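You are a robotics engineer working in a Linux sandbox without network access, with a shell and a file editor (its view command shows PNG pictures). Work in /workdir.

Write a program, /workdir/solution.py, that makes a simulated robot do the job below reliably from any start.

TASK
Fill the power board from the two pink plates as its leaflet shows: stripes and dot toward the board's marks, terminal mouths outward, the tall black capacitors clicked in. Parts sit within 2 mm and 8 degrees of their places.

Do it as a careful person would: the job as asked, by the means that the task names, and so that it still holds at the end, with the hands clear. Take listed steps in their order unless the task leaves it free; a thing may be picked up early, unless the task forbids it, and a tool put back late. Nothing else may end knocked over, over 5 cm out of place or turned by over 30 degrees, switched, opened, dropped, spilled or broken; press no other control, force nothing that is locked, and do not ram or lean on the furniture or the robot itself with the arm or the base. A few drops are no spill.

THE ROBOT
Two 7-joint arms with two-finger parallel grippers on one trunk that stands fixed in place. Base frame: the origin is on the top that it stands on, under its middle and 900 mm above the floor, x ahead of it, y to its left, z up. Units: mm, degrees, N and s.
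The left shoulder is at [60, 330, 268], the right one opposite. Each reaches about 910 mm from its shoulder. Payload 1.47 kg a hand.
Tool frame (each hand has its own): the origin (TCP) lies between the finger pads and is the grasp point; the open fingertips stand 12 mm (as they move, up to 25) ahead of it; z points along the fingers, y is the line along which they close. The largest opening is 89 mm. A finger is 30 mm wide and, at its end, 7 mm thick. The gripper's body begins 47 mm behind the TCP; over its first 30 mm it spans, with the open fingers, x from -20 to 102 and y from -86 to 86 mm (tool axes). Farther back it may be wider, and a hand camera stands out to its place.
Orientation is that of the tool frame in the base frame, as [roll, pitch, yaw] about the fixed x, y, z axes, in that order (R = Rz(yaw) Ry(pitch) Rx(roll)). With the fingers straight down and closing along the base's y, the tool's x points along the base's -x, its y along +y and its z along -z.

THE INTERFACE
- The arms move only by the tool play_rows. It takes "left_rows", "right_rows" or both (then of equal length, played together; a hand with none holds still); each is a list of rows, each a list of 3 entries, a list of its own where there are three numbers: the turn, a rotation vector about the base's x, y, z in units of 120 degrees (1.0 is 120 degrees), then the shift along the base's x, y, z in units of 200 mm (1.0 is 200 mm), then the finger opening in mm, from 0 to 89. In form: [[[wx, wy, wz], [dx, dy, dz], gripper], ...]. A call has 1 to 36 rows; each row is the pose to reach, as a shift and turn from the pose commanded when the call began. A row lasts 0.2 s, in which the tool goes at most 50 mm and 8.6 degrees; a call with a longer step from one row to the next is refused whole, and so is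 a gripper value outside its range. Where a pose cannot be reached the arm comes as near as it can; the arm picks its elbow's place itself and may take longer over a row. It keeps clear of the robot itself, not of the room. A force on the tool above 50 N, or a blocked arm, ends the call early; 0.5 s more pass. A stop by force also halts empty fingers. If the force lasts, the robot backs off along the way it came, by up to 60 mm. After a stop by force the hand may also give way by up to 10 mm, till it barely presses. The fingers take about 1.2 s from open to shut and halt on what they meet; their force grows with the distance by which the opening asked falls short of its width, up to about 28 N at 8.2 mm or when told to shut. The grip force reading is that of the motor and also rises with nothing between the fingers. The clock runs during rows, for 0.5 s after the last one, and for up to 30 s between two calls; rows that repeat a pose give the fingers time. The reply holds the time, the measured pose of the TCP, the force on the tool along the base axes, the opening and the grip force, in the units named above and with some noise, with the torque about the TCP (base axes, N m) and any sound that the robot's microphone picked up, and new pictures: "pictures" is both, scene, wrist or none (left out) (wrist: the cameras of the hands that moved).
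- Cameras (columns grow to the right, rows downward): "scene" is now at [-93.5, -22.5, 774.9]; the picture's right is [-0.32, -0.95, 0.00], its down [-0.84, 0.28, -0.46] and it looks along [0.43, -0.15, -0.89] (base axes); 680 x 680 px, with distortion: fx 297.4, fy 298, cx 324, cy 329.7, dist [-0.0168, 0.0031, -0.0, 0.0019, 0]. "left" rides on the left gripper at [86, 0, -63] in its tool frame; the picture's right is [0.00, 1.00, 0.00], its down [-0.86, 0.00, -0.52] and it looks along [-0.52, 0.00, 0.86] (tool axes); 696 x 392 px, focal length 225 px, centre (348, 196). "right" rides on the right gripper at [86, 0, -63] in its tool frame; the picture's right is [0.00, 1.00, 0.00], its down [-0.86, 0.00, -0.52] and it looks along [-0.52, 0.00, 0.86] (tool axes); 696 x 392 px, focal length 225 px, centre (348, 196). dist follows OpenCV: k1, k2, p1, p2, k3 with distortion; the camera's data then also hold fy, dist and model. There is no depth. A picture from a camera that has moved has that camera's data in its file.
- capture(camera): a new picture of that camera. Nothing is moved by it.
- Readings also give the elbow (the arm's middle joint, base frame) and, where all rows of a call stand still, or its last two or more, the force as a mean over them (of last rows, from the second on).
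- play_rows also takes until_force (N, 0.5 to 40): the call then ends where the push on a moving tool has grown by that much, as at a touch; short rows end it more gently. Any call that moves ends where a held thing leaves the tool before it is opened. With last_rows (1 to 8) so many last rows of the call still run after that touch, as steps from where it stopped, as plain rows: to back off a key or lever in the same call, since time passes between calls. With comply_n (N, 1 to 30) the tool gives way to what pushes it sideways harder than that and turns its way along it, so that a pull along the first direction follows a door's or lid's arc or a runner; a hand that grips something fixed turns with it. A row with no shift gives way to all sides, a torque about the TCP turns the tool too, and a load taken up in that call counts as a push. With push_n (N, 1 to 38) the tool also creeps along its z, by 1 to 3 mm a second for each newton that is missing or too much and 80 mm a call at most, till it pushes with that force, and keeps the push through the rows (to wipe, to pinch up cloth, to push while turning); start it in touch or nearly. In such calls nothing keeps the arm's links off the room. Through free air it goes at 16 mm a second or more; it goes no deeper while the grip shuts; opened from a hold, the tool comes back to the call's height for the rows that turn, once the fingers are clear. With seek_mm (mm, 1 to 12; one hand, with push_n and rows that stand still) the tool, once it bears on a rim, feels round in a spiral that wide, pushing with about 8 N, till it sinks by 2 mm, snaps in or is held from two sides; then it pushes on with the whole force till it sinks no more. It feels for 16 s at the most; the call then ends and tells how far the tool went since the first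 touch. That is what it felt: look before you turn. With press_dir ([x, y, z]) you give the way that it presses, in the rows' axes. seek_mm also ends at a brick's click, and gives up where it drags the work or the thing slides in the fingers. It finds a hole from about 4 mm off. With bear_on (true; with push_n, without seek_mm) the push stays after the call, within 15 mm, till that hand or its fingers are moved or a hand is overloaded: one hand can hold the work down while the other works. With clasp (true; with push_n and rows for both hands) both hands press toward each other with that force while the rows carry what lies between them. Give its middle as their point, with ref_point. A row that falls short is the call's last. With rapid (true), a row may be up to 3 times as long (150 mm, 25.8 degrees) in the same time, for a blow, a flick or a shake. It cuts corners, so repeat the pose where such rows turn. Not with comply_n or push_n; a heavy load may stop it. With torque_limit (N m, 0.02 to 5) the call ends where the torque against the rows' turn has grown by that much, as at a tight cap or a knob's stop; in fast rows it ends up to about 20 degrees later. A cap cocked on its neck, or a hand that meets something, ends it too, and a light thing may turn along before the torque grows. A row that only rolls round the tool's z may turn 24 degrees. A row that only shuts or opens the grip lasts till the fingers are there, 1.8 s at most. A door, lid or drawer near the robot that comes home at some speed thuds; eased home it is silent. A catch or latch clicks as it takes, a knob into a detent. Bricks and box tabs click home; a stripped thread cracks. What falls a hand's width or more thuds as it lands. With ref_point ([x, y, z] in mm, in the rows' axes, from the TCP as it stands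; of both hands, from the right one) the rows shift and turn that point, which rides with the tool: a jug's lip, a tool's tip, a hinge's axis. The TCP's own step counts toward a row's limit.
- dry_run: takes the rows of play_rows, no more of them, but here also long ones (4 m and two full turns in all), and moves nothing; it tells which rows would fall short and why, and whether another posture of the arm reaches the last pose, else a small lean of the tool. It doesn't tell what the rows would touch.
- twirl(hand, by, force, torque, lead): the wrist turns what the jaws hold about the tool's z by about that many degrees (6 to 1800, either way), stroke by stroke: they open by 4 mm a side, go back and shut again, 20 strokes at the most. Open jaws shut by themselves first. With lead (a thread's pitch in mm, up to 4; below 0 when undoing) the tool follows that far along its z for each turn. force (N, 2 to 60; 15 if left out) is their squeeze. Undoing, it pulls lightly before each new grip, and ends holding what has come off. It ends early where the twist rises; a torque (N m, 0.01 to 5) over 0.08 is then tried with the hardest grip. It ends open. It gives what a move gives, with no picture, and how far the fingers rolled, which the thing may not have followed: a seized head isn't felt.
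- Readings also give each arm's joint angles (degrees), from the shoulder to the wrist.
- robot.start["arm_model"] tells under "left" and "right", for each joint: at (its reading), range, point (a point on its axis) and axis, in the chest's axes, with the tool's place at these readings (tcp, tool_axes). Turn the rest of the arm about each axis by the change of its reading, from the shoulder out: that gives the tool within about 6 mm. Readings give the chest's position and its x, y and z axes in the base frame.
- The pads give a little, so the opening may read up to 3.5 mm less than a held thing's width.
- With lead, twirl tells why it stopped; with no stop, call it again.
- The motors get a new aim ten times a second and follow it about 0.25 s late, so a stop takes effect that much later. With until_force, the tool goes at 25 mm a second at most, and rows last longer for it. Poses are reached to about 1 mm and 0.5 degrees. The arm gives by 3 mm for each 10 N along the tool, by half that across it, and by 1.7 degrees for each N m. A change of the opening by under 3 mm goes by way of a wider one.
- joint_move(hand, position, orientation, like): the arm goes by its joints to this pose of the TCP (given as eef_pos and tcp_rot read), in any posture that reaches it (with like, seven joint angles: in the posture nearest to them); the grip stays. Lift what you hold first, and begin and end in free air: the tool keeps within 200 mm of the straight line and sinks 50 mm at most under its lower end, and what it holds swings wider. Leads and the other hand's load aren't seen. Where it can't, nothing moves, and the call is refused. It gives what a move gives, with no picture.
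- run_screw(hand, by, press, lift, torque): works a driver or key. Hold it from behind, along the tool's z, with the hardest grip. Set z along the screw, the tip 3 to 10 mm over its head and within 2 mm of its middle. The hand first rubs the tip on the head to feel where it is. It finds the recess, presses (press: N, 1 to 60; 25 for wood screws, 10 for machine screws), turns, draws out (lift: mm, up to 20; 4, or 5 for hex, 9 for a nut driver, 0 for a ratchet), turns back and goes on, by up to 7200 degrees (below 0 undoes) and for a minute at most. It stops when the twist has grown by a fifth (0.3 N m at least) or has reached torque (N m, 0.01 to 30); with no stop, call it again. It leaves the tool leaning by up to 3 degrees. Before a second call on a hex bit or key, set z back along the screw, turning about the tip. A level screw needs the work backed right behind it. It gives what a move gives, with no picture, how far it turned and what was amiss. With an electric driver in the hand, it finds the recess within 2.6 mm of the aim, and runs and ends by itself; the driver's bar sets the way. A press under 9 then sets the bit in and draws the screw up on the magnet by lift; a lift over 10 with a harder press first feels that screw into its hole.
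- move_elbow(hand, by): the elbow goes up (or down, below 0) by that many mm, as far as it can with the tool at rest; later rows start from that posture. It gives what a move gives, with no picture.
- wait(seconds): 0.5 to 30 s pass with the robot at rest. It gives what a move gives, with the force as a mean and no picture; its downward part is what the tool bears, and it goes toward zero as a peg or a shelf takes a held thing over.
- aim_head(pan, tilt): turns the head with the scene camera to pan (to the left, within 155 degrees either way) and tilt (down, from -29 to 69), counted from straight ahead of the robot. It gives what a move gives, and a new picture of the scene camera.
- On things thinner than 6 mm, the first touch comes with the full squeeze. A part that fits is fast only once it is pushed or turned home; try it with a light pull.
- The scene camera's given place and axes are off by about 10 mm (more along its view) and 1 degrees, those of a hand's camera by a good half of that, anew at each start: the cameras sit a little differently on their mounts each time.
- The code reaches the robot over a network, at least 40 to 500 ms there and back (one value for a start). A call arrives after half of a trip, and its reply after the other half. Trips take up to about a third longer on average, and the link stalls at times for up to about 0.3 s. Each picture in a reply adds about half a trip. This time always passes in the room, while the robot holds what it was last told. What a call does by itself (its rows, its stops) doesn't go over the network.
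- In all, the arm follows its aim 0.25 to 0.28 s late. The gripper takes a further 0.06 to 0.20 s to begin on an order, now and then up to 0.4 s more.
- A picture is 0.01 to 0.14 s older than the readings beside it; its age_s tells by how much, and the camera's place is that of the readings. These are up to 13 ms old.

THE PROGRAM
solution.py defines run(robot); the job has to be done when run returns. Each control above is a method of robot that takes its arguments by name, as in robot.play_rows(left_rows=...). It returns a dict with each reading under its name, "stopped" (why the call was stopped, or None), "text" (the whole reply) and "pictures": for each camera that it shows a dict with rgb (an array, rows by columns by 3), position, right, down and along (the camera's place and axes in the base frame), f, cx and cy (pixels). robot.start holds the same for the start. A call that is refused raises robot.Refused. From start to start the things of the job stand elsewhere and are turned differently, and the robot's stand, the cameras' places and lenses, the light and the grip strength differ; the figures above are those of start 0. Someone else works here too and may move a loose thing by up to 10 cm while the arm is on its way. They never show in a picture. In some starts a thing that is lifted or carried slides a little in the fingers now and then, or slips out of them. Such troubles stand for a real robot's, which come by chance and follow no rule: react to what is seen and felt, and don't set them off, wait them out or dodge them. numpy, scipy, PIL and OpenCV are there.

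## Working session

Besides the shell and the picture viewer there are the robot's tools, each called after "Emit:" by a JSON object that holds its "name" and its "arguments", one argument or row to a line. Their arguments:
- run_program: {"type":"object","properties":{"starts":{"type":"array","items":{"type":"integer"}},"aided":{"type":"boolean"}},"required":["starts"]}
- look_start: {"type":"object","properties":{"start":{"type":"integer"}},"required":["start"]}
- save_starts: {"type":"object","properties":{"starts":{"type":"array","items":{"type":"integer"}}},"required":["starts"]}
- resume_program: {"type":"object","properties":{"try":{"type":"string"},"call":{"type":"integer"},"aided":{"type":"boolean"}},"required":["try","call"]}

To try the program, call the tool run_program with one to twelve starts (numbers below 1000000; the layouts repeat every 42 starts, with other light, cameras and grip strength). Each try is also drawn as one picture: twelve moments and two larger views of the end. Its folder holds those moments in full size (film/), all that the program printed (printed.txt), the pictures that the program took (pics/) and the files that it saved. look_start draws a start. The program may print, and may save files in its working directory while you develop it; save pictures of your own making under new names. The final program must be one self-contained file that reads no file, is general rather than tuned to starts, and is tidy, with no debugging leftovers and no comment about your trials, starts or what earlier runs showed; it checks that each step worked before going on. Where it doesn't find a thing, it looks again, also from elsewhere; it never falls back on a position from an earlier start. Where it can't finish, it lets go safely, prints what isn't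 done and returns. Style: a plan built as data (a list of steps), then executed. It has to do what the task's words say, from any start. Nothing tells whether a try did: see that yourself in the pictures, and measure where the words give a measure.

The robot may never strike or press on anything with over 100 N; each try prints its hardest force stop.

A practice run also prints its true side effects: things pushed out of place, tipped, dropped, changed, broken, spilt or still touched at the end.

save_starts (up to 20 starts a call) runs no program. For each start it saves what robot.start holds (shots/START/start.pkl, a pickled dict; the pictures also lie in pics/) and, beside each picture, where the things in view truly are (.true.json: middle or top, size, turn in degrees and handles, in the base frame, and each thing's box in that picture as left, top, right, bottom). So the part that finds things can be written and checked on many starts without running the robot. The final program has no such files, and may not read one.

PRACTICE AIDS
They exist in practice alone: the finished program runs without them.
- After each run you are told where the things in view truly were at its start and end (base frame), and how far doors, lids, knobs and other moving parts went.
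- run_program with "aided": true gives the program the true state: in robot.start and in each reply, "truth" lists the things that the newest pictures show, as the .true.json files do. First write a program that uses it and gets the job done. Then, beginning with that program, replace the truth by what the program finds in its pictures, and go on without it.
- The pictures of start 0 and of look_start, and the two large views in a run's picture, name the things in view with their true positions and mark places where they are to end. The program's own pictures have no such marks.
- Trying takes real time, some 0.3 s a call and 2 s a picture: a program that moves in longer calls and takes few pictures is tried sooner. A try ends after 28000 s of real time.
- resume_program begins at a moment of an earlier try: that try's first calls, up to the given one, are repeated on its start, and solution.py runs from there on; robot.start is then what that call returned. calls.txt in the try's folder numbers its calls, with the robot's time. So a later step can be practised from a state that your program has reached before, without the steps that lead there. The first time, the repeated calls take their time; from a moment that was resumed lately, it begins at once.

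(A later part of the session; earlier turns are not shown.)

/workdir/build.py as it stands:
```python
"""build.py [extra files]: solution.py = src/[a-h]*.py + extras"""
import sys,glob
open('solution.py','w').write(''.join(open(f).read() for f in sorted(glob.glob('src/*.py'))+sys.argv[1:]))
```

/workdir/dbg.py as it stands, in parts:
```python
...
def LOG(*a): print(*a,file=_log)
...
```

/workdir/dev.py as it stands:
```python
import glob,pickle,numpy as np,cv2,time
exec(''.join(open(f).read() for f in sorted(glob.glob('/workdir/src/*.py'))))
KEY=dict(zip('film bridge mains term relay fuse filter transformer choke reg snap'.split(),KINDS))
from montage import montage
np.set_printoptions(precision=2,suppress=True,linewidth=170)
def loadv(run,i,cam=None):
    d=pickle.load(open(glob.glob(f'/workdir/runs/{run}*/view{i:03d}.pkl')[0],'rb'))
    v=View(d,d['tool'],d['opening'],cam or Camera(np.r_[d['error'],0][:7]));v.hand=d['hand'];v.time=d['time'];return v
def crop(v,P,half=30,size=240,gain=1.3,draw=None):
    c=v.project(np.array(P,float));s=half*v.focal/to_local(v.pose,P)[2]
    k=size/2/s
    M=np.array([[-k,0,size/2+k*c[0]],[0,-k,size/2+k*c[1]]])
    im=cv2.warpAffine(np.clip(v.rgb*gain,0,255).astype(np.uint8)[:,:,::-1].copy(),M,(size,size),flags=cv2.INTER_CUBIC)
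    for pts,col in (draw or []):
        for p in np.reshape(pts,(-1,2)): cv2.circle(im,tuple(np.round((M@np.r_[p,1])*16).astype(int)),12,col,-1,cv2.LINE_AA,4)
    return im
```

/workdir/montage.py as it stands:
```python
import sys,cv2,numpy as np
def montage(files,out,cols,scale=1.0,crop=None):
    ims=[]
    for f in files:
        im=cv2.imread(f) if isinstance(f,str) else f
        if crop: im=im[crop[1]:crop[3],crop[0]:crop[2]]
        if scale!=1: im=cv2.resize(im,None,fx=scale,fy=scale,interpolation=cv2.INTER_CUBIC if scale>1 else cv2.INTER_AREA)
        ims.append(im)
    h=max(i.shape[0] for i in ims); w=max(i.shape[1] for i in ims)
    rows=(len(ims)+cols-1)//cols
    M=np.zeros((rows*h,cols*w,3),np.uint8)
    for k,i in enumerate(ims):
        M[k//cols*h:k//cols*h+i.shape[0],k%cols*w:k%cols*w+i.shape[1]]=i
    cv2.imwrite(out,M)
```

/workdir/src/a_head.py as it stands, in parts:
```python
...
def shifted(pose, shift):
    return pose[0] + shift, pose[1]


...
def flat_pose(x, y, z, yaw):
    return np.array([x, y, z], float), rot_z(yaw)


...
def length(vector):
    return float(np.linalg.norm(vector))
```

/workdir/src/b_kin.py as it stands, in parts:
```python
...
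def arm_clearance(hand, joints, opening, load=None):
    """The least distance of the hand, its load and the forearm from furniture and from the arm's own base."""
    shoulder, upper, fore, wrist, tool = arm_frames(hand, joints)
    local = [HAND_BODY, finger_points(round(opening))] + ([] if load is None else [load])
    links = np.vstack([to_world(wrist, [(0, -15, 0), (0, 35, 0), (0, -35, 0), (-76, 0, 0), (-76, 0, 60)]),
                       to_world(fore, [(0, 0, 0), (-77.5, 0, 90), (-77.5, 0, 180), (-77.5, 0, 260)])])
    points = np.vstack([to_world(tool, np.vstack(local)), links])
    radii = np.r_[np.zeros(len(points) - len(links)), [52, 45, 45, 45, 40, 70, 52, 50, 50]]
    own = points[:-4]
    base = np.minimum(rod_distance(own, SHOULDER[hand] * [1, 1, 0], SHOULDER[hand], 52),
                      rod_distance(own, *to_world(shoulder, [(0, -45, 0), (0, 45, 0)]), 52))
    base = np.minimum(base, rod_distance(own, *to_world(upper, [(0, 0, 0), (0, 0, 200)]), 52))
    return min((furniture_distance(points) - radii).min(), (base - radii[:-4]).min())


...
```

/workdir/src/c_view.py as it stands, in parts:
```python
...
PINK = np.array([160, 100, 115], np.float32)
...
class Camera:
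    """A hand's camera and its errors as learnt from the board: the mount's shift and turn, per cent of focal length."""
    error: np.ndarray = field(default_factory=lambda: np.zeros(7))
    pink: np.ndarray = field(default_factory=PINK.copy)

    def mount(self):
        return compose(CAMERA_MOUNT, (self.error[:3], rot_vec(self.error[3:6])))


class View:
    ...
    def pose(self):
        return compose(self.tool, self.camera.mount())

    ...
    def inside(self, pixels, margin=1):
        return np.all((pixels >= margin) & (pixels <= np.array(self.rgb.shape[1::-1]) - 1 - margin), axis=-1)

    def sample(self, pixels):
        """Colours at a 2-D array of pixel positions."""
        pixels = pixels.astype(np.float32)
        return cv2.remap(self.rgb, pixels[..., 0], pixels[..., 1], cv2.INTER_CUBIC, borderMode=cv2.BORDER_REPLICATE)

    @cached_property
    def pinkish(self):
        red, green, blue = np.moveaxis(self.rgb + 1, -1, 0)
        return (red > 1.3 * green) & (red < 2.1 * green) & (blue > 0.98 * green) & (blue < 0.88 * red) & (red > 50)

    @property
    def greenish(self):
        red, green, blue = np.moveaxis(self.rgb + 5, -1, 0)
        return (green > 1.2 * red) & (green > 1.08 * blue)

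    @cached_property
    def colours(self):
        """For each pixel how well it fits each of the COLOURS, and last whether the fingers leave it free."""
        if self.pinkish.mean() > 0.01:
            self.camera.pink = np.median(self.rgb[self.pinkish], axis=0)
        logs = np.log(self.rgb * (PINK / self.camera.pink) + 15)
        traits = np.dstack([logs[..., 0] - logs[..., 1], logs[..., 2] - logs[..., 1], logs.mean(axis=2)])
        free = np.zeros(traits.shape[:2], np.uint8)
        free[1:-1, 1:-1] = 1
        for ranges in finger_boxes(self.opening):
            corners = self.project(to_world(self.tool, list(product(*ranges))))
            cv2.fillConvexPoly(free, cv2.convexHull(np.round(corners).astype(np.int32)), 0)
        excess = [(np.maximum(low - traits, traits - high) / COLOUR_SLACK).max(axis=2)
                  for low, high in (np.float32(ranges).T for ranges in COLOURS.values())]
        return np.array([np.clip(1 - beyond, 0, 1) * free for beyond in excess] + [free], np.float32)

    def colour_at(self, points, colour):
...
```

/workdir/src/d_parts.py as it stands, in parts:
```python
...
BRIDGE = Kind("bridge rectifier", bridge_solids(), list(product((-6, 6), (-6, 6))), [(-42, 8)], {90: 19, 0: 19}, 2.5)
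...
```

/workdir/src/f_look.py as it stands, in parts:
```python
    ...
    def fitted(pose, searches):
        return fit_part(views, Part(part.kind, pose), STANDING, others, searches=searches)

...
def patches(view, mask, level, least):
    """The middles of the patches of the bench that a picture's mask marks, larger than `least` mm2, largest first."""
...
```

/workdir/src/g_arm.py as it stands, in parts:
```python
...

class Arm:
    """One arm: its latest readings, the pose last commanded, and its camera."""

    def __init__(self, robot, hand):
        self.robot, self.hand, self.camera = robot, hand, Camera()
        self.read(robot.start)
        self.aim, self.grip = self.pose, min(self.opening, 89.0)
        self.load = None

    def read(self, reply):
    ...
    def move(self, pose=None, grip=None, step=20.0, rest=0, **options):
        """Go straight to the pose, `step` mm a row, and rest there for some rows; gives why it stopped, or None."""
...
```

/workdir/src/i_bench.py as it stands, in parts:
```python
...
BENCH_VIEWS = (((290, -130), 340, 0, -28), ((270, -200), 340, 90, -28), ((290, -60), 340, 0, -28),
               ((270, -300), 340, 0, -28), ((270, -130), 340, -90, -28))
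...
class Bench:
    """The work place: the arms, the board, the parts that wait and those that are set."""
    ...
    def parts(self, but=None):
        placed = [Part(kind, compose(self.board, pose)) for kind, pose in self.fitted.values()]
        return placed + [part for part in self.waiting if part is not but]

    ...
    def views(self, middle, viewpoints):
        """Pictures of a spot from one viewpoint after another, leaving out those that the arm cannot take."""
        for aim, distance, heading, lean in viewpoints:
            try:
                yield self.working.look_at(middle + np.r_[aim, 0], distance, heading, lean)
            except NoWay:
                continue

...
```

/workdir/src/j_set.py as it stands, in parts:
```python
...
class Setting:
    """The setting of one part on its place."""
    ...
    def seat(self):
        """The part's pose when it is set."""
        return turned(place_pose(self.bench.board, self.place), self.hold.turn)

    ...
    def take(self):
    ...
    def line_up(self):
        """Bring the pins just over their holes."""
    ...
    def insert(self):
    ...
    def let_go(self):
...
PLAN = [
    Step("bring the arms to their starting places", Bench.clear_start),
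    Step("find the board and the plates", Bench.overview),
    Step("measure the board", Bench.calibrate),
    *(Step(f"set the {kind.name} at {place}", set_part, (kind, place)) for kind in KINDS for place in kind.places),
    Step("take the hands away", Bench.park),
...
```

```bash
cd /workdir && export OMP_NUM_THREADS=1 OPENBLAS_NUM_THREADS=1 && python3 - <<'E'
p='src/c_view.py';s=open(p).read()
a=s.index('    @cached_property\n    def pinkish');b=s.index('    @cached_property\n    def colours')
s=s[:a]+'''    @cached_property
    def balanced(self):
        """Red, green and blue without the camera's colour cast, which the white bench shows."""
        white = (self.rgb.max(axis=2) < 1.22 * self.rgb.min(axis=2)) & (self.rgb[..., 1] > 80)
        if white.mean() > 0.2:
            self.camera.cast = np.median(self.rgb[white] / self.rgb[white][:, 1:2], axis=0)
        return np.moveaxis(self.rgb / self.camera.cast + 1, -1, 0)

    @property
    def pinkish(self):
        red, green, blue = self.balanced
        return (red > 1.27 * green) & (red < 1.8 * green) & (blue > green) & (blue < 0.88 * red) & (red > 50)

    @property
    def greenish(self):
        red, green, blue = self.balanced + 4
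        return (green > 1.2 * red) & (green > 1.08 * blue)

'''+s[b:]
s=s.replace('''    pink: np.ndarray = field(default_factory=PINK.copy)
''','''    cast: np.ndarray = field(default_factory=lambda: np.ones(3, np.float32))
    pink: np.ndarray = field(default_factory=PINK.copy)
''')
s=s.replace('''        if self.pinkish.mean() > 0.01:
            self.camera.pink = np.median(self.rgb[self.pinkish], axis=0)
''','''        pink = self.rgb[self.pinkish]
        if len(pink) > 2500:
            self.camera.pink = np.median(pink, axis=0)
''')
open(p,'w').write(s)
p='src/i_bench.py';s=open(p).read()
s=s.replace('''        for aim, distance, heading, lean in viewpoints:
''','''        if self.working.load is None and self.working.grip < WIDE_OPEN:
            self.working.move(grip=WIDE_OPEN)
        for aim, distance, heading, lean in viewpoints:
''')
open(p,'w').write(s)
p='src/g_arm.py';s=open(p).read()
s=s.replace('class Arm:','WIDE_OPEN = 88.0\n\n\nclass Arm:').replace("min(self.opening, 89.0)","WIDE_OPEN")
open(p,'w').write(s)
p='src/b_kin.py';s=open(p).read()
s=s.replace("(base - radii[:-4]).min())","(base - radii[:-4]).min() - 12)")
open(p,'w').write(s)
E
cat > exp4.py <<'E'

def _truth(arm): return [t for t in arm.robot.capture(camera=arm.hand).get('truth',[])]
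def run(robot):
    bench=Bench(robot);out=[]
    for step in PLAN:
        if step.action is not set_part: step.action(bench);continue
        kind,place=step.details;s=None
        try:
            s=Setting(bench,kind,place);ph='take';s.take();ph='line';s.line_up();ph='ins';s.insert();ph='go';s.let_go()
        except Trouble as e:
            out.append('%s %s: %s'%(kind.name,s and ph,str(e)[:60] if 'left the tool' not in str(e) else 'SLIP'));LOG('#### TROUBLE',out[-1])
            if s is None: continue
            arm=s.arm
            try:
                if s.part in bench.waiting: bench.waiting.remove(s.part)
                LOG('#### at',arm.pose[0],'from',s.part.pose[0],'to',s.seat[0])
                arm.load=None;arm.move(grip=s.hold.opening,rest=1);arm.move(shifted(arm.aim,Z*max(1,110-arm.pose[0][2])))
                v=next(bench.views(Z*12,BENCH_VIEWS));known=[p.pose[0] for p in bench.parts()]
                T=[t for t in _truth(arm)+robot.capture(camera='scene').get('truth',[]) if kind.name.split()[0] in t['name'] and kind.name.split()[-1] in t['name'] and min(length(np.array(t['centre'][:2])-k[:2]) for k in known)>4]
                LOG('#### truth',T[:1])
                if T:
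                    c=np.array(T[0]['centre'],float);out[-1]+=' %s'%np.round(c)
                    vs=list(islice(bench.views(c,[((0,0),d,h,l) for d,h,l in ((160,0,-25),(140,120,-5),(140,-120,-5),(140,60,-5),(140,-60,-5),(140,180,-5),(160,90,-25),(160,-90,-25))]),5));LOG('#### dropviews',kind.name,len(_views)-len(vs),len(vs),c)
                bench.fitted[place]=(BRIDGE,flat_pose(*place,-30,0)) 
            except Trouble as e: out.append('ABORT '+str(e)[:80]);break
    print(' | '.join(out))
E
python3 build.py dbg.py exp4.py && cat > t_b.py <<'E'
from layouts import *
for i in (89,92,47,10):
    v=loadv('012_start128',i);print(v.pinkish.mean(),v.camera.cast,np.round(patches(v,v.pinkish,12,9000)).tolist(),np.round(patches(v,v.greenish,12,9000)).tolist())
E
python3 t_b.py
```

```text
0.15265438071780435 [0.9  1.   1.03] [[250.0, -486.0, 12.0]] []
0.09076281374618814 [0.89 1.   1.03] [[250.0, -484.0, 12.0], [290.0, 12.0, 12.0]] [[315.0, -222.0, 12.0]]
0.01510453319258738 [0.89 1.   1.04] [] [[311.0, -255.0, 12.0]]
0.21385687895847993 [0.99 1.   1.  ] [[276.0, 18.0, 12.0]] [[294.0, -181.0, 12.0]]
```

Emit:
{"name": "run_program", "arguments": {
  "starts": [130,131,132,133,134,135,136,137],
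  "aided": true
}}

```text
start 130: the program ran to its end; ended at 894 s after 454 calls; force stops 0; side effects: none; picture: runs/013_start130/film.png
truly, at the start (base frame, mm): solder pallet middle [286.0, -229.0, 12.0], turned -100.0 degrees; potted transformer middle [347.0, 80.0, 25.0], turned -13.0 degrees; finned regulator middle [328.0, 11.0, 27.0], turned -103.0 degrees; ring choke middle [294.0, 93.0, 24.0], turned -103.0 degrees; bridge rectifier middle [278.0, 23.0, 14.0], turned -13.0 degrees; film capacitor middle [250.0, 104.0, 18.0], turned -103.0 degrees; film capacitor middle [233.0, 34.0, 18.0], turned -13.0 degrees; mains terminal middle [196.0, 77.0, 18.0], turned -103.0 degrees; filter capacitor middle [361.0, -422.0, 21.0], turned -95.0 degrees; filter capacitor middle [356.0, -470.0, 21.0], turned 85.0 degrees; filter capacitor middle [352.0, -518.0, 21.0], turned 175.0 degrees; upright fuse holder middle [259.0, -510.0, 21.0], turned -5.0 degrees; output relay middle [312.0, -428.0, 19.0], turned 85.0 degrees; output relay middle [306.0, -498.0, 19.0], turned -95.0 degrees; output terminal middle [267.0, -414.0, 18.0], turned -95.0 degrees; output terminal middle [263.0, -462.0, 18.0], turned 85.0 degrees
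truly, at the end (base frame, mm): solder pallet middle [285.0, -228.0, 12.0], turned -100.0 degrees; potted transformer middle [349.0, -163.0, 32.0], turned -100.0 degrees; finned regulator middle [319.0, -318.0, 35.0], turned -101.0 degrees; ring choke middle [308.0, -147.0, 31.0], turned -100.0 degrees; bridge rectifier middle [300.0, -189.0, 21.0], turned -100.0 degrees; film capacitor middle [264.0, -184.0, 25.0], turned -99.0 degrees; film capacitor middle [232.0, 9.0, 17.0], turned -24.0 degrees; mains terminal middle [234.0, -148.0, 25.0], turned -101.0 degrees; filter capacitor middle [281.0, -290.0, 28.0], turned -100.0 degrees; filter capacitor middle [293.0, -226.0, 28.0], turned -99.0 degrees; filter capacitor middle [287.0, -258.0, 28.0], turned -100.0 degrees; upright fuse holder middle [276.0, -322.0, 29.0], turned 80.0 degrees; output relay middle [253.0, -245.0, 26.0], turned -100.0 degrees; output relay middle [243.0, -298.0, 26.0], turned -100.0 degrees; output terminal middle [218.0, -239.0, 25.0], turned -101.0 degrees; output terminal middle [208.0, -292.0, 25.0], turned -101.0 degrees
film capacitor line: SLIP [232.   9.  17.] | fuse holder ins: the fuse holder does not go in [ 277. -323.   29.] | snap-in capacitor line: the board is not where it was

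start 131: the program ran to its end; ended at 696 s after 444 calls; force stops 0; side effects: none; picture: runs/013_start131/film.png
truly, at the start (base frame, mm): solder pallet middle [310.0, -214.0, 12.0], turned -105.0 degrees; potted transformer middle [322.0, 84.0, 25.0], turned -5.0 degrees; finned regulator middle [313.0, 13.0, 27.0], turned -95.0 degrees; ring choke middle [268.0, 89.0, 24.0], turned -95.0 degrees; bridge rectifier middle [262.0, 17.0, 14.0], turned -5.0 degrees; film capacitor middle [222.0, 93.0, 18.0], turned -95.0 degrees; film capacitor middle [216.0, 21.0, 18.0], turned -5.0 degrees; mains terminal middle [173.0, 59.0, 18.0], turned -95.0 degrees; filter capacitor middle [241.0, -426.0, 21.0], turned -86.0 degrees; filter capacitor middle [245.0, -474.0, 21.0], turned 94.0 degrees; filter capacitor middle [248.0, -522.0, 21.0], turned -176.0 degrees; upright fuse holder middle [155.0, -529.0, 21.0], turned 4.0 degrees; output relay middle [194.0, -439.0, 19.0], turned 94.0 degrees; output relay middle [199.0, -509.0, 19.0], turned -86.0 degrees; output terminal middle [147.0, -433.0, 18.0], turned -86.0 degrees; output terminal middle [151.0, -481.0, 18.0], turned 94.0 degrees
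truly, at the end (base frame, mm): solder pallet middle [310.0, -214.0, 12.0], turned -106.0 degrees; potted transformer middle [381.0, -155.0, 32.0], turned -105.0 degrees; finned regulator middle [337.0, -307.0, 35.0], turned -105.0 degrees; ring choke middle [340.0, -135.0, 31.0], turned -106.0 degrees; bridge rectifier middle [329.0, -176.0, 21.0], turned -105.0 degrees; film capacitor middle [306.0, -126.0, 25.0], turned -105.0 degrees; film capacitor middle [294.0, -168.0, 25.0], turned -106.0 degrees; mains terminal middle [267.0, -130.0, 25.0], turned -106.0 degrees; filter capacitor middle [302.0, -276.0, 28.0], turned -106.0 degrees; filter capacitor middle [319.0, -213.0, 28.0], turned -107.0 degrees; filter capacitor middle [310.0, -245.0, 28.0], turned -106.0 degrees; upright fuse holder middle [293.0, -307.0, 29.0], turned 74.0 degrees; output relay middle [263.0, -280.0, 26.0], turned -106.0 degrees; output relay middle [277.0, -228.0, 26.0], turned -104.0 degrees; output terminal middle [243.0, -219.0, 25.0], turned -105.0 degrees; output terminal middle [228.0, -271.0, 25.0], turned -106.0 degrees
output relay ins: the output relay does not go in [ 277. -228.   26.] | snap-in capacitor line: the board is not where it was | snap-in capacitor line: the board is not where it was

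start 132: the program ran to its end; ended at 693 s after 428 calls; force stops 0; side effects: none; picture: runs/013_start132/film.png
truly, at the start (base frame, mm): solder pallet middle [285.0, -218.0, 12.0], turned -84.0 degrees; potted transformer middle [381.0, 105.0, 25.0], turned 7.0 degrees; finned regulator middle [387.0, 34.0, 27.0], turned -83.0 degrees; ring choke middle [327.0, 99.0, 24.0], turned -83.0 degrees; bridge rectifier middle [335.0, 28.0, 14.0], turned 7.0 degrees; film capacitor middle [281.0, 94.0, 18.0], turned -83.0 degrees; film capacitor middle [290.0, 23.0, 18.0], turned 7.0 degrees; mains terminal middle [240.0, 51.0, 18.0], turned -83.0 degrees; filter capacitor middle [323.0, -398.0, 21.0], turned -92.0 degrees; filter capacitor middle [321.0, -446.0, 21.0], turned 88.0 degrees; filter capacitor middle [320.0, -494.0, 21.0], turned 178.0 degrees; upright fuse holder middle [226.0, -491.0, 21.0], turned -2.0 degrees; output relay middle [274.0, -407.0, 19.0], turned 88.0 degrees; output relay middle [272.0, -477.0, 19.0], turned -92.0 degrees; output terminal middle [229.0, -395.0, 18.0], turned -92.0 degrees; output terminal middle [227.0, -443.0, 18.0], turned 88.0 degrees
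truly, at the end (base frame, mm): solder pallet middle [285.0, -218.0, 12.0], turned -84.0 degrees; potted transformer middle [329.0, -137.0, 32.0], turned -84.0 degrees; finned regulator middle [387.0, 34.0, 27.0], turned -83.0 degrees; ring choke middle [284.0, -133.0, 31.0], turned -84.0 degrees; bridge rectifier middle [289.0, -175.0, 21.0], turned -84.0 degrees; film capacitor middle [249.0, -137.0, 25.0], turned -84.0 degrees; film capacitor middle [253.0, -181.0, 25.0], turned 96.0 degrees; mains terminal middle [214.0, -155.0, 25.0], turned -84.0 degrees; filter capacitor middle [299.0, -279.0, 28.0], turned -83.0 degrees; filter capacitor middle [292.0, -217.0, 30.0], turned -80.0 degrees; filter capacitor middle [296.0, -246.0, 28.0], turned -83.0 degrees; upright fuse holder middle [303.0, -311.0, 29.0], turned 98.0 degrees; output relay middle [260.0, -243.0, 26.0], turned -85.0 degrees; output relay middle [265.0, -297.0, 26.0], turned -84.0 degrees; output terminal middle [224.0, -247.0, 25.0], turned -86.0 degrees; output terminal middle [230.0, -301.0, 25.0], turned -86.0 degrees
regulator line: the left arm has no free way [387.  34.  27.] | snap-in capacitor line: the board is not where it was

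start 133: the program ran to its end; ended at 732 s after 485 calls; force stops 0; side effects: none; picture: runs/013_start133/film.png
truly, at the start (base frame, mm): solder pallet middle [281.0, -222.0, 12.0], turned -100.0 degrees; potted transformer middle [410.0, 101.0, 25.0], turned 3.0 degrees; finned regulator middle [411.0, 29.0, 27.0], turned -87.0 degrees; ring choke middle [356.0, 98.0, 24.0], turned -87.0 degrees; bridge rectifier middle [359.0, 26.0, 14.0], turned 3.0 degrees; film capacitor middle [310.0, 96.0, 18.0], turned -87.0 degrees; film capacitor middle [313.0, 24.0, 18.0], turned 3.0 degrees; mains terminal middle [266.0, 56.0, 18.0], turned -87.0 degrees; filter capacitor middle [275.0, -429.0, 21.0], turned -82.0 degrees; filter capacitor middle [282.0, -477.0, 21.0], turned 98.0 degrees; filter capacitor middle [288.0, -524.0, 21.0], turned -172.0 degrees; upright fuse holder middle [195.0, -537.0, 21.0], turned 8.0 degrees; output relay middle [229.0, -445.0, 19.0], turned 98.0 degrees; output relay middle [238.0, -515.0, 19.0], turned -82.0 degrees; output terminal middle [182.0, -442.0, 18.0], turned -82.0 degrees; output terminal middle [188.0, -489.0, 18.0], turned 98.0 degrees
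truly, at the end (base frame, mm): solder pallet middle [280.0, -221.0, 12.0], turned -100.0 degrees; potted transformer middle [345.0, -156.0, 32.0], turned -100.0 degrees; finned regulator middle [290.0, -212.0, 29.0], turned -117.0 degrees; ring choke middle [303.0, -140.0, 31.0], turned -102.0 degrees; bridge rectifier middle [296.0, -181.0, 21.0], turned -101.0 degrees; film capacitor middle [267.0, -134.0, 25.0], turned -101.0 degrees; film capacitor middle [260.0, -177.0, 25.0], turned 80.0 degrees; mains terminal middle [230.0, -142.0, 25.0], turned -101.0 degrees; filter capacitor middle [277.0, -284.0, 28.0], turned -106.0 degrees; filter capacitor middle [471.0, -250.0, 8.0], turned 175.0 degrees; filter capacitor middle [283.0, -251.0, 28.0], turned -103.0 degrees; upright fuse holder middle [271.0, -315.0, 29.0], turned 80.0 degrees; output relay middle [239.0, -291.0, 26.0], turned -100.0 degrees; output relay middle [249.0, -239.0, 26.0], turned -100.0 degrees; output terminal middle [213.0, -232.0, 25.0], turned -99.0 degrees; output terminal middle [204.0, -285.0, 25.0], turned -100.0 degrees
transformer ins: the transformer does not go in [ 345. -156.   32.] | ring choke ins: the ring choke does not go in [ 303. -140.   31.] | regulator line: the left arm has no free way [ 290. -212.   29.] | snap-in capacitor line: the board is not where it was

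start 134: the program ran to its end; ended at 744 s after 455 calls; force stops 0; side effects: none; picture: runs/013_start134/film.png
truly, at the start (base frame, mm): solder pallet middle [327.0, -224.0, 12.0], turned -92.0 degrees; potted transformer middle [376.0, 96.0, 25.0], turned 5.0 degrees; finned regulator middle [380.0, 24.0, 27.0], turned -85.0 degrees; ring choke middle [322.0, 91.0, 24.0], turned -85.0 degrees; bridge rectifier middle [329.0, 19.0, 14.0], turned 5.0 degrees; film capacitor middle [276.0, 86.0, 18.0], turned -85.0 degrees; film capacitor middle [283.0, 15.0, 18.0], turned 5.0 degrees; mains terminal middle [234.0, 44.0, 18.0], turned -85.0 degrees; filter capacitor middle [316.0, -413.0, 21.0], turned -91.0 degrees; filter capacitor middle [315.0, -461.0, 21.0], turned 89.0 degrees; filter capacitor middle [315.0, -509.0, 21.0], turned 179.0 degrees; upright fuse holder middle [221.0, -508.0, 21.0], turned -1.0 degrees; output relay middle [268.0, -423.0, 19.0], turned 89.0 degrees; output relay middle [267.0, -493.0, 19.0], turned -91.0 degrees; output terminal middle [222.0, -412.0, 18.0], turned -91.0 degrees; output terminal middle [221.0, -460.0, 18.0], turned 89.0 degrees
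truly, at the end (base frame, mm): solder pallet middle [325.0, -221.0, 12.0], turned -92.0 degrees; potted transformer middle [380.0, -146.0, 32.0], turned -92.0 degrees; finned regulator middle [344.0, -306.0, 29.0], turned -87.0 degrees; ring choke middle [336.0, -137.0, 31.0], turned -93.0 degrees; bridge rectifier middle [335.0, -179.0, 21.0], turned -92.0 degrees; film capacitor middle [299.0, -180.0, 25.0], turned -93.0 degrees; film capacitor middle [300.0, -136.0, 25.0], turned -92.0 degrees; mains terminal middle [263.0, -148.0, 25.0], turned -93.0 degrees; filter capacitor middle [328.0, -280.0, 30.0], turned -94.0 degrees; filter capacitor middle [333.0, -217.0, 28.0], turned -91.0 degrees; filter capacitor middle [332.0, -250.0, 28.0], turned -93.0 degrees; upright fuse holder middle [312.0, -322.0, 26.0], turned 99.0 degrees; output relay middle [294.0, -295.0, 26.0], turned -92.0 degrees; output relay middle [297.0, -242.0, 26.0], turned -92.0 degrees; output terminal middle [261.0, -241.0, 25.0], turned -91.0 degrees; output terminal middle [259.0, -294.0, 25.0], turned -94.0 degrees
mains terminal go: the left arm did not arrive (it fell short) [ 263. -148.   25.] | regulator line: the regulator is not seen in the fingers [ 344. -306.   29.] | snap-in capacitor line: the board is not where it was

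start 135: the program ran to its end; ended at 700 s after 437 calls; force stops 0; side effects: none; picture: runs/013_start135/film.png
truly, at the start (base frame, mm): solder pallet middle [288.0, -225.0, 12.0], turned -81.0 degrees; potted transformer middle [360.0, 88.0, 25.0], turned -7.0 degrees; finned regulator middle [349.0, 17.0, 27.0], turned -97.0 degrees; ring choke middle [306.0, 95.0, 24.0], turned -97.0 degrees; bridge rectifier middle [297.0, 23.0, 14.0], turned -7.0 degrees; film capacitor middle [261.0, 100.0, 18.0], turned -97.0 degrees; film capacitor middle [252.0, 29.0, 18.0], turned -7.0 degrees; mains terminal middle [210.0, 69.0, 18.0], turned -97.0 degrees; filter capacitor middle [347.0, -431.0, 21.0], turned -95.0 degrees; filter capacitor middle [343.0, -478.0, 21.0], turned 85.0 degrees; filter capacitor middle [339.0, -526.0, 21.0], turned 175.0 degrees; upright fuse holder middle [246.0, -518.0, 21.0], turned -5.0 degrees; output relay middle [299.0, -437.0, 19.0], turned 85.0 degrees; output relay middle [293.0, -506.0, 19.0], turned -95.0 degrees; output terminal middle [254.0, -423.0, 18.0], turned -95.0 degrees; output terminal middle [250.0, -471.0, 18.0], turned 85.0 degrees
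truly, at the end (base frame, mm): solder pallet middle [288.0, -225.0, 12.0], turned -81.0 degrees; potted transformer middle [481.0, 120.0, 19.0], turned 125.0 degrees; finned regulator middle [350.0, -298.0, 35.0], turned -82.0 degrees; ring choke middle [283.0, -140.0, 31.0], turned -80.0 degrees; bridge rectifier middle [290.0, -183.0, 21.0], turned -81.0 degrees; film capacitor middle [248.0, -147.0, 25.0], turned -80.0 degrees; film capacitor middle [255.0, -190.0, 25.0], turned 100.0 degrees; mains terminal middle [214.0, -166.0, 25.0], turned -80.0 degrees; filter capacitor middle [306.0, -284.0, 28.0], turned -79.0 degrees; filter capacitor middle [296.0, -220.0, 28.0], turned -82.0 degrees; filter capacitor middle [301.0, -252.0, 28.0], turned -82.0 degrees; upright fuse holder middle [311.0, -317.0, 29.0], turned 103.0 degrees; output relay middle [273.0, -304.0, 26.0], turned -81.0 degrees; output relay middle [265.0, -252.0, 32.0], turned -81.0 degrees; output terminal middle [229.0, -257.0, 25.0], turned -79.0 degrees; output terminal middle [237.0, -310.0, 25.0], turned -80.0 degrees
output relay line: the right arm did not arrive (stopped in row 5 (right hand): [ 265. -252.   32.] | transformer take: the transformer is not seen in the fingers [481. 120.  19.]

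start 136: the program ran to its end; ended at 711 s after 449 calls; force stops 0; side effects: none; picture: runs/013_start136/film.png
truly, at the start (base frame, mm): solder pallet middle [299.0, -212.0, 12.0], turned -92.0 degrees; potted transformer middle [403.0, 107.0, 25.0], turned 5.0 degrees; finned regulator middle [406.0, 35.0, 27.0], turned -85.0 degrees; ring choke middle [349.0, 103.0, 24.0], turned -85.0 degrees; bridge rectifier middle [355.0, 31.0, 14.0], turned 5.0 degrees; film capacitor middle [303.0, 99.0, 18.0], turned -85.0 degrees; film capacitor middle [309.0, 27.0, 18.0], turned 5.0 degrees; mains terminal middle [260.0, 57.0, 18.0], turned -85.0 degrees; filter capacitor middle [285.0, -409.0, 21.0], turned -78.0 degrees; filter capacitor middle [295.0, -456.0, 21.0], turned 102.0 degrees; filter capacitor middle [305.0, -503.0, 21.0], turned -168.0 degrees; upright fuse holder middle [213.0, -522.0, 21.0], turned 12.0 degrees; output relay middle [240.0, -428.0, 19.0], turned 102.0 degrees; output relay middle [254.0, -497.0, 19.0], turned -78.0 degrees; output terminal middle [193.0, -428.0, 18.0], turned -78.0 degrees; output terminal middle [203.0, -475.0, 18.0], turned 102.0 degrees
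truly, at the end (base frame, mm): solder pallet middle [298.0, -211.0, 12.0], turned -92.0 degrees; potted transformer middle [353.0, -137.0, 32.0], turned -92.0 degrees; finned regulator middle [344.0, -295.0, 35.0], turned -93.0 degrees; ring choke middle [309.0, -127.0, 31.0], turned -92.0 degrees; bridge rectifier middle [307.0, -168.0, 21.0], turned -92.0 degrees; film capacitor middle [273.0, -125.0, 25.0], turned -92.0 degrees; film capacitor middle [272.0, -170.0, 25.0], turned -92.0 degrees; mains terminal middle [237.0, -138.0, 25.0], turned -92.0 degrees; filter capacitor middle [303.0, -273.0, 28.0], turned -92.0 degrees; filter capacitor middle [305.0, -211.0, 30.0], turned -90.0 degrees; filter capacitor middle [304.0, -240.0, 28.0], turned -93.0 degrees; upright fuse holder middle [302.0, -305.0, 29.0], turned 91.0 degrees; output relay middle [269.0, -232.0, 26.0], turned -92.0 degrees; output relay middle [267.0, -286.0, 26.0], turned -91.0 degrees; output terminal middle [233.0, -230.0, 25.0], turned -92.0 degrees; output terminal middle [231.0, -284.0, 25.0], turned -91.0 degrees
regulator go: the left arm did not arrive (it fell short) [ 344. -295.   35.] | snap-in capacitor line: the board is not where it was | snap-in capacitor line: the board is not where it was

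start 137: the program ran to its end; ended at 825 s after 438 calls; force stops 0; side effects: none; picture: runs/013_start137/film.png
truly, at the start (base frame, mm): solder pallet middle [273.0, -209.0, 12.0], turned -81.0 degrees; potted transformer middle [402.0, 88.0, 25.0], turned -13.0 degrees; finned regulator middle [384.0, 18.0, 27.0], turned -103.0 degrees; ring choke middle [350.0, 100.0, 24.0], turned -103.0 degrees; bridge rectifier middle [333.0, 30.0, 14.0], turned -13.0 degrees; film capacitor middle [305.0, 111.0, 18.0], turned -103.0 degrees; film capacitor middle [289.0, 40.0, 18.0], turned -13.0 degrees; mains terminal middle [251.0, 84.0, 18.0], turned -103.0 degrees; filter capacitor middle [288.0, -427.0, 21.0], turned -92.0 degrees; filter capacitor middle [287.0, -475.0, 21.0], turned 88.0 degrees; filter capacitor middle [286.0, -523.0, 21.0], turned 178.0 degrees; output relay middle [240.0, -436.0, 19.0], turned 88.0 degrees; output relay middle [238.0, -506.0, 19.0], turned -92.0 degrees; snap-in capacitor middle [338.0, -437.0, 28.0], turned 88.0 degrees; snap-in capacitor middle [336.0, -497.0, 28.0], turned -2.0 degrees; plug charger middle [600.0, 130.0, 167.0], turned 110.0 degrees
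truly, at the end (base frame, mm): solder pallet middle [272.0, -208.0, 12.0], turned -81.0 degrees; potted transformer middle [311.0, -125.0, 32.0], turned -81.0 degrees; finned regulator middle [334.0, -281.0, 35.0], turned -81.0 degrees; ring choke middle [266.0, -124.0, 31.0], turned -80.0 degrees; bridge rectifier middle [273.0, -166.0, 21.0], turned -81.0 degrees; film capacitor middle [238.0, -173.0, 25.0], turned -81.0 degrees; film capacitor middle [231.0, -129.0, 25.0], turned 99.0 degrees; mains terminal middle [198.0, -150.0, 25.0], turned -81.0 degrees; filter capacitor middle [290.0, -267.0, 28.0], turned -83.0 degrees; filter capacitor middle [279.0, -203.0, 28.0], turned -78.0 degrees; filter capacitor middle [284.0, -235.0, 28.0], turned -81.0 degrees; upright fuse holder middle [295.0, -299.0, 29.0], turned 100.0 degrees; output relay middle [256.0, -288.0, 26.0], turned -81.0 degrees; output relay middle [312.0, -356.0, 13.0], turned -82.0 degrees; output terminal middle [212.0, -240.0, 25.0], turned -81.0 degrees; output terminal middle [221.0, -293.0, 25.0], turned -82.0 degrees
output relay line: SLIP [ 312. -356.   13.]
```

```bash
cd /workdir && cat > ctx.py <<'E'
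"""ctx.py run start pattern before [after] [nth]: compact log context"""
import sys,re,glob
f=glob.glob(f'runs/{sys.argv[1]}_start{sys.argv[2]}/log.txt')[0];L=open(f).read().split('\n')
hits=[i for i,l in enumerate(L) if re.search(sys.argv[3],l)]
b=int(sys.argv[4]);a=int(sys.argv[5]) if len(sys.argv)>5 else 0
if len(sys.argv)>6: hits=[hits[int(sys.argv[6])]]
for i in hits:
    for l in L[max(0,i-b):i+a+1]:
        if l.strip().startswith(('take ','line_up','let_go')): continue
        l=re.sub(r' q \[.*?\]','',l) if 'Q' not in sys.argv else l;l=re.sub(r'\(\d+\.\ds\)','',l);l=re.sub(r'stopped( in row \d+)? \((left|right) hand\): ','S:',l);l=l.replace('the force on the tool changed by as much as was asked','force');l=re.sub(r'; the commanded.*?($|\{)',r' \1',l)
        print(re.sub(r'\s+',' ',l).replace('[ ','[')[:230])
    print('--')
E
python3 ctx.py 013 130 'TROUBLE fuse' 16; python3 ctx.py 013 131 'TROUBLE output' 14;  python3 ctx.py 013 133 'TROUBLE (trans|ring)' 14; python3 ctx.py 013 135 'TROUBLE' 20
```

```text
 . r 483.3 [282.4 -531.4 169.9] F [-0.5 0.2 0.5] g 13.7 27.7 
 . r 486.0 [276.7 -323.3 109.9] F [-0.4 -0.3 -0.4] g 13.7 28.2 
 VIEW 74 
 track_board [285.28 -229.19 18.8 -100.12] 
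 fit_part fuse holder share 0.85 moved [-0.08 0.12 -0. 0.27 0.22 0.57] 
 measure_held [-0.28 0.21 -0.74 -0.44 0.95 0.34] 
 . r 489.6 [276.6 -323. 60. ] F [-0.6 -0.2 -0.5] g 13.7 27.8 
 VIEW 75 
 track_board [285.4 -229.15 18.62 -100.16] 
 fit_part fuse holder share 0.77 moved [-1.07 0.73 -0.03 -0.12 -0.07 1.64] 
 measure_held [1.08 0.35 -0.74 -0.4 0.82 -1.3 ] 
 . r 491.6 [277.2 -321.3 57.4] F [0.1 0.4 -0.5] g 13.7 27.8 
 . r 493.3 [277.7 -322.3 56.9] F [0.1 0.1 0.5] g 13.7 28.0 S:force 
 . r 498.7 [276.6 -322.7 51.2] F [0.2 -0.1 7.7] g 13.7 27.8 S:it sank and bears again, or is held from two sides {'the right tool went since the first touch': [-1.4, -0.4, -5.8]}
!! insert Trouble the fuse holder does not go in
#### TROUBLE fuse holder ins: the fuse holder does not go in
--
 VIEW 59 
 track_board [310.23 -214.21 19.13 -105.49] 
 fit_part output relay share 0.97 moved [-0.13 0.12 0. -0.03 0.42 0.4 ] 
 measure_held [0.56 0.37 0.07 -0.01 1.39 -0.61] 
 . r 320.3 [276.7 -229.2 60.5] F [-0.4 0.4 1.4] g 12.8 27.2 
 VIEW 60 
 track_board [310.34 -214.47 19.13 -105.54] 
 fit_part output relay share 0.92 moved [-0.05 -0.1 0. -0.09 0.15 -0.15] 
 measure_held [0.52 0.32 0.07 0.09 1.54 -0.46] 
 . r 321.5 [276.7 -229.3 58.4] F [-0.1 0.3 0.4] g 12.8 27.8 
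 . r 322.9 [277.8 -229.4 55.5] F [0.6 0.1 0.6] g 12.8 28.0 S:force 
 . r 340.0 [276.6 -228.7 55.7] F [-0.1 0.2 7.9] g 12.8 28.1 {'the right tool went since the first touch': [-1.1, 0.9, 0.0]}
!! insert Trouble the output relay does not go in
#### TROUBLE output relay ins: the output relay does not go in
--
 VIEW 95 
 track_board [279.85 -221.26 18.93 -100.17] 
 fit_part transformer share 0.62 moved [-2.83 0.08 -1.08 -0.34 4.52 0.13] 
 measure_held [-0.78 0.5 0.32 -0.08 5. -0.21] 
 . l 504.6 [346.1 -147.7 64.4] F [0.1 -0.4 -2.4] g 36.7 27.2 
 VIEW 96 
 track_board [280.03 -221.74 19.16 -100.26] 
 fit_part transformer share 0.59 moved [-0.54 -0.04 -0.25 0.18 0.76 -0.71] 
 measure_held [-0.64 0.42 0.44 0.06 5.76 0.53] 
 . l 505.7 [345.2 -148.4 62.2] F [-0.4 -0.1 -1.1] g 36.7 27.6 
 . l 507.1 [346.1 -148.8 62.1] F [0.2 -0.1 0. ] g 36.7 27.8 S:force 
 . l 524.3 [346.8 -146.5 56.5] F [-1.3 0. 6.4] g 36.7 28.3 {'the left tool went since the first touch': [0.9, 2.3, -5.6]}
!! insert Trouble the transformer does not go in
#### TROUBLE transformer ins: the transformer does not go in
--
 VIEW 106 
 track_board [280.72 -221.69 19.2 -100.16] 
 fit_part ring choke share 0.80 moved [0.61 -0.55 -0. 0.02 0.59 3.17] 
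 measure_held [0.93 0.47 0.26 -0.08 -0.66 -1.72] 
 . l 575.5 [303.4 -139.5 63.2] F [0.4 -0.6 -0.4] g 10.2 28.3 
 VIEW 107 
 track_board [279.96 -221.2 19.02 -100.11] 
 fit_part ring choke share 0.71 moved [0.56 -0.19 0.01 -0.01 -0.16 0.98] 
 measure_held [1.41 0.64 0.26 -0.08 -0.49 -2.7 ] 
 . l 576.5 [304. -139. 60.5] F [-0.6 -0.3 0.7] g 10.2 28.1 
 . l 578.0 [303.9 -139.3 60.5] F [-0.2 -0.5 0.4] g 10.2 28.1 S:force 
 . l 583.0 [302.9 -138.8 55.2] F [-0.5 0.2 7.1] g 10.2 27.9 S:it sank and bears again, or is held from two sides {'the left tool went since the first touch': [-1.4, 1.1, -5.4]}
!! insert Trouble the ring choke does not go in
#### TROUBLE ring choke ins: the ring choke does not go in
--
 . r 312.4 [292. -507.5 42.9] F [0.3 0.6 0.1] g 20.7 0.1 
 . r 314.3 [292.1 -507. 42.6] F [-0.1 0.1 0.2] g 13.2 28.3 
 VIEW 57 
 fit_part output relay share 0.88 moved [-0.53 -1.03 -0. 0.01 -0.02 -0.26] 
 measure_held [-1.02 0.43 0.28 -0. -0.08 0.39] 
 . r 316.0 [292.3 -507.9 53.3] F [0.6 -0.6 -0.3] g 13.2 28.2 
 . r 317.5 [292.5 -506.6 101.4] F [-0.7 -0.7 0.3] g 13.2 27.6 
 VIEW 58 
 fit_part output relay share 0.91 moved [0.13 0.01 0. 0.25 -0.89 0.41] 
 measure_held [-1.36 0.56 0.28 0.25 0.81 -0.02] 
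 . r 319.3 [298.6 -512.1 170.1] F [-0.5 -0.2 -0.2] g 12.8 28.4 
 . r 321.7 [319.1 -328.5 133.8] F [-0.8 -0.3 -0.6] g 12.8 27.5 
 . r 324.3 [264.8 -252.5 109.5] F [0.1 0.9 0.4] g 12.8 27.6 
 VIEW 59 
 track_board [288.13 -224.96 19.16 -80.78] 
 fit_part output relay share 0.94 moved [0.04 0.04 0. 0.05 -0.22 -0.1 ] 
 measure_held [-1.44 0.54 0.28 0.3 1.03 0.08] 
 . r 327.4 [264.9 -253.1 69.3] F [-0.5 0. 1.5] g 0.0 22.0 S:force 
!! glide Trouble the right arm did not arrive (S:force 
#### TROUBLE output relay line: the right arm did not arrive (stopped in row 5 (right hand):
--
 . r 524.9 [311.3 -331.2 114.1] F [0.2 0.2 -0.1] g 23.6 0.0 
 . r 527.2 [332.1 -417.4 189.7] F [0.1 -0.7 0. ] g 23.6 0.1 
 . r 529.5 [290.7 -518.8 264.1] F [0.6 0. -0.5] g 23.6 0.1 
 . r 531.6 [209.4 -590.7 259.8] F [-0.2 0.2 0.7] g 23.6 0.1 
 . l 533.3 [329.8 449.9 259.7] F [0.1 0.3 -0.2] g 44.5 0.0 
 . l 538.6 [293.1 141.6 169.3] F [-0.1 0.4 -0.2] g 44.5 0.0 
 . l 540.0 [359.6 87.2 102.2] F [0.1 -0.1 -0.9] g 44.5 0.0 
 VIEW 96 
 fit_part transformer share 0.92 moved [-1.32 0.4 -0. 0. -0.01 -0.06] 
 . l 543.0 [358.3 87. 52.7] F [0.5 0.3 -0.5] g 44.5 0.0 
 . l 544.2 [357.7 87.5 41.3] F [-1. -0.2 -0.1] g 44.5 0.0 
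 . l 546.1 [357.8 87.5 41.4] F [-0.2 -0.3 0. ] g 36.8 28.3 
 VIEW 97 
 fit_part transformer share 0.76 moved [1.24 -0.78 -0.05 0.01 -0.01 -0.27] 
 measure_held [-2.19 0.09 -0.96 0.27 -0.1 0.17] 
 . l 547.9 [359.4 88.3 53.5] F [-0.6 -0.4 -0.8] g 36.8 27.7 
 . l 549.4 [358.4 87.9 102.5] F [-0.3 -0.4 0.5] g 24.5 1.3 
 VIEW 98 
 fit_part transformer share 0.19 moved [1.23 0.69 -0. -0.07 -1.54 1.9 ] 
!! measure_held Trouble the transformer is not seen in the fingers
#### TROUBLE transformer take: the transformer is not seen in the fingers
--
```

```bash
cd /workdir && export OMP_NUM_THREADS=1 OPENBLAS_NUM_THREADS=1 && grep -h dropviews runs/013*/log.txt /dev/null -H | cut -c10-120 && cat > t_b.py <<'E'
from dev import *
import re
rows=[]
for s,name in ((130,'film'),(133,'regul'),(134,'regul'),(135,'transf'),(137,'relay')):
    l=[l for l in open(f'runs/013_start{s}/log.txt') if 'dropviews' in l and name in l][0]
    i,n,*c=map(float,re.findall(r'-?\d+\.?',l))
    ims=[crop(loadv(f'013_start{s}',int(i)+k),c,38,260,1.2) for k in range(int(n))]
    rows+=ims+[np.zeros((260,260,3),np.uint8)]*(5-len(ims))
montage(rows,'v/a.png',5)
E
python3 t_b.py
```

```text
start130/log.txt:#### dropviews film capacitor 13 5 [232.   9.  17.]
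start130/log.txt:#### dropviews fuse holder 77 5 [ 277. -323.   29.]
start131/log.txt:#### dropviews output relay 62 5 [ 277. -228.   26.]
start132/log.txt:#### dropviews regulator 110 0 [387.  34.  27.]
start133/log.txt:#### dropviews transformer 98 5 [ 345. -156.   32.]
start133/log.txt:#### dropviews ring choke 109 5 [ 303. -140.   31.]
start133/log.txt:#### dropviews regulator 118 5 [ 290. -212.   29.]
start134/log.txt:#### dropviews mains terminal 33 5 [ 263. -148.   25.]
start134/log.txt:#### dropviews regulator 114 5 [ 344. -306.   29.]
start135/log.txt:#### dropviews output relay 61 5 [ 265. -252.   32.]
start135/log.txt:#### dropviews transformer 100 0 [481. 120.  19.]
start136/log.txt:#### dropviews regulator 110 5 [ 344. -295.   35.]
start137/log.txt:#### dropviews output relay 60 5 [ 312. -356.   13.]
```

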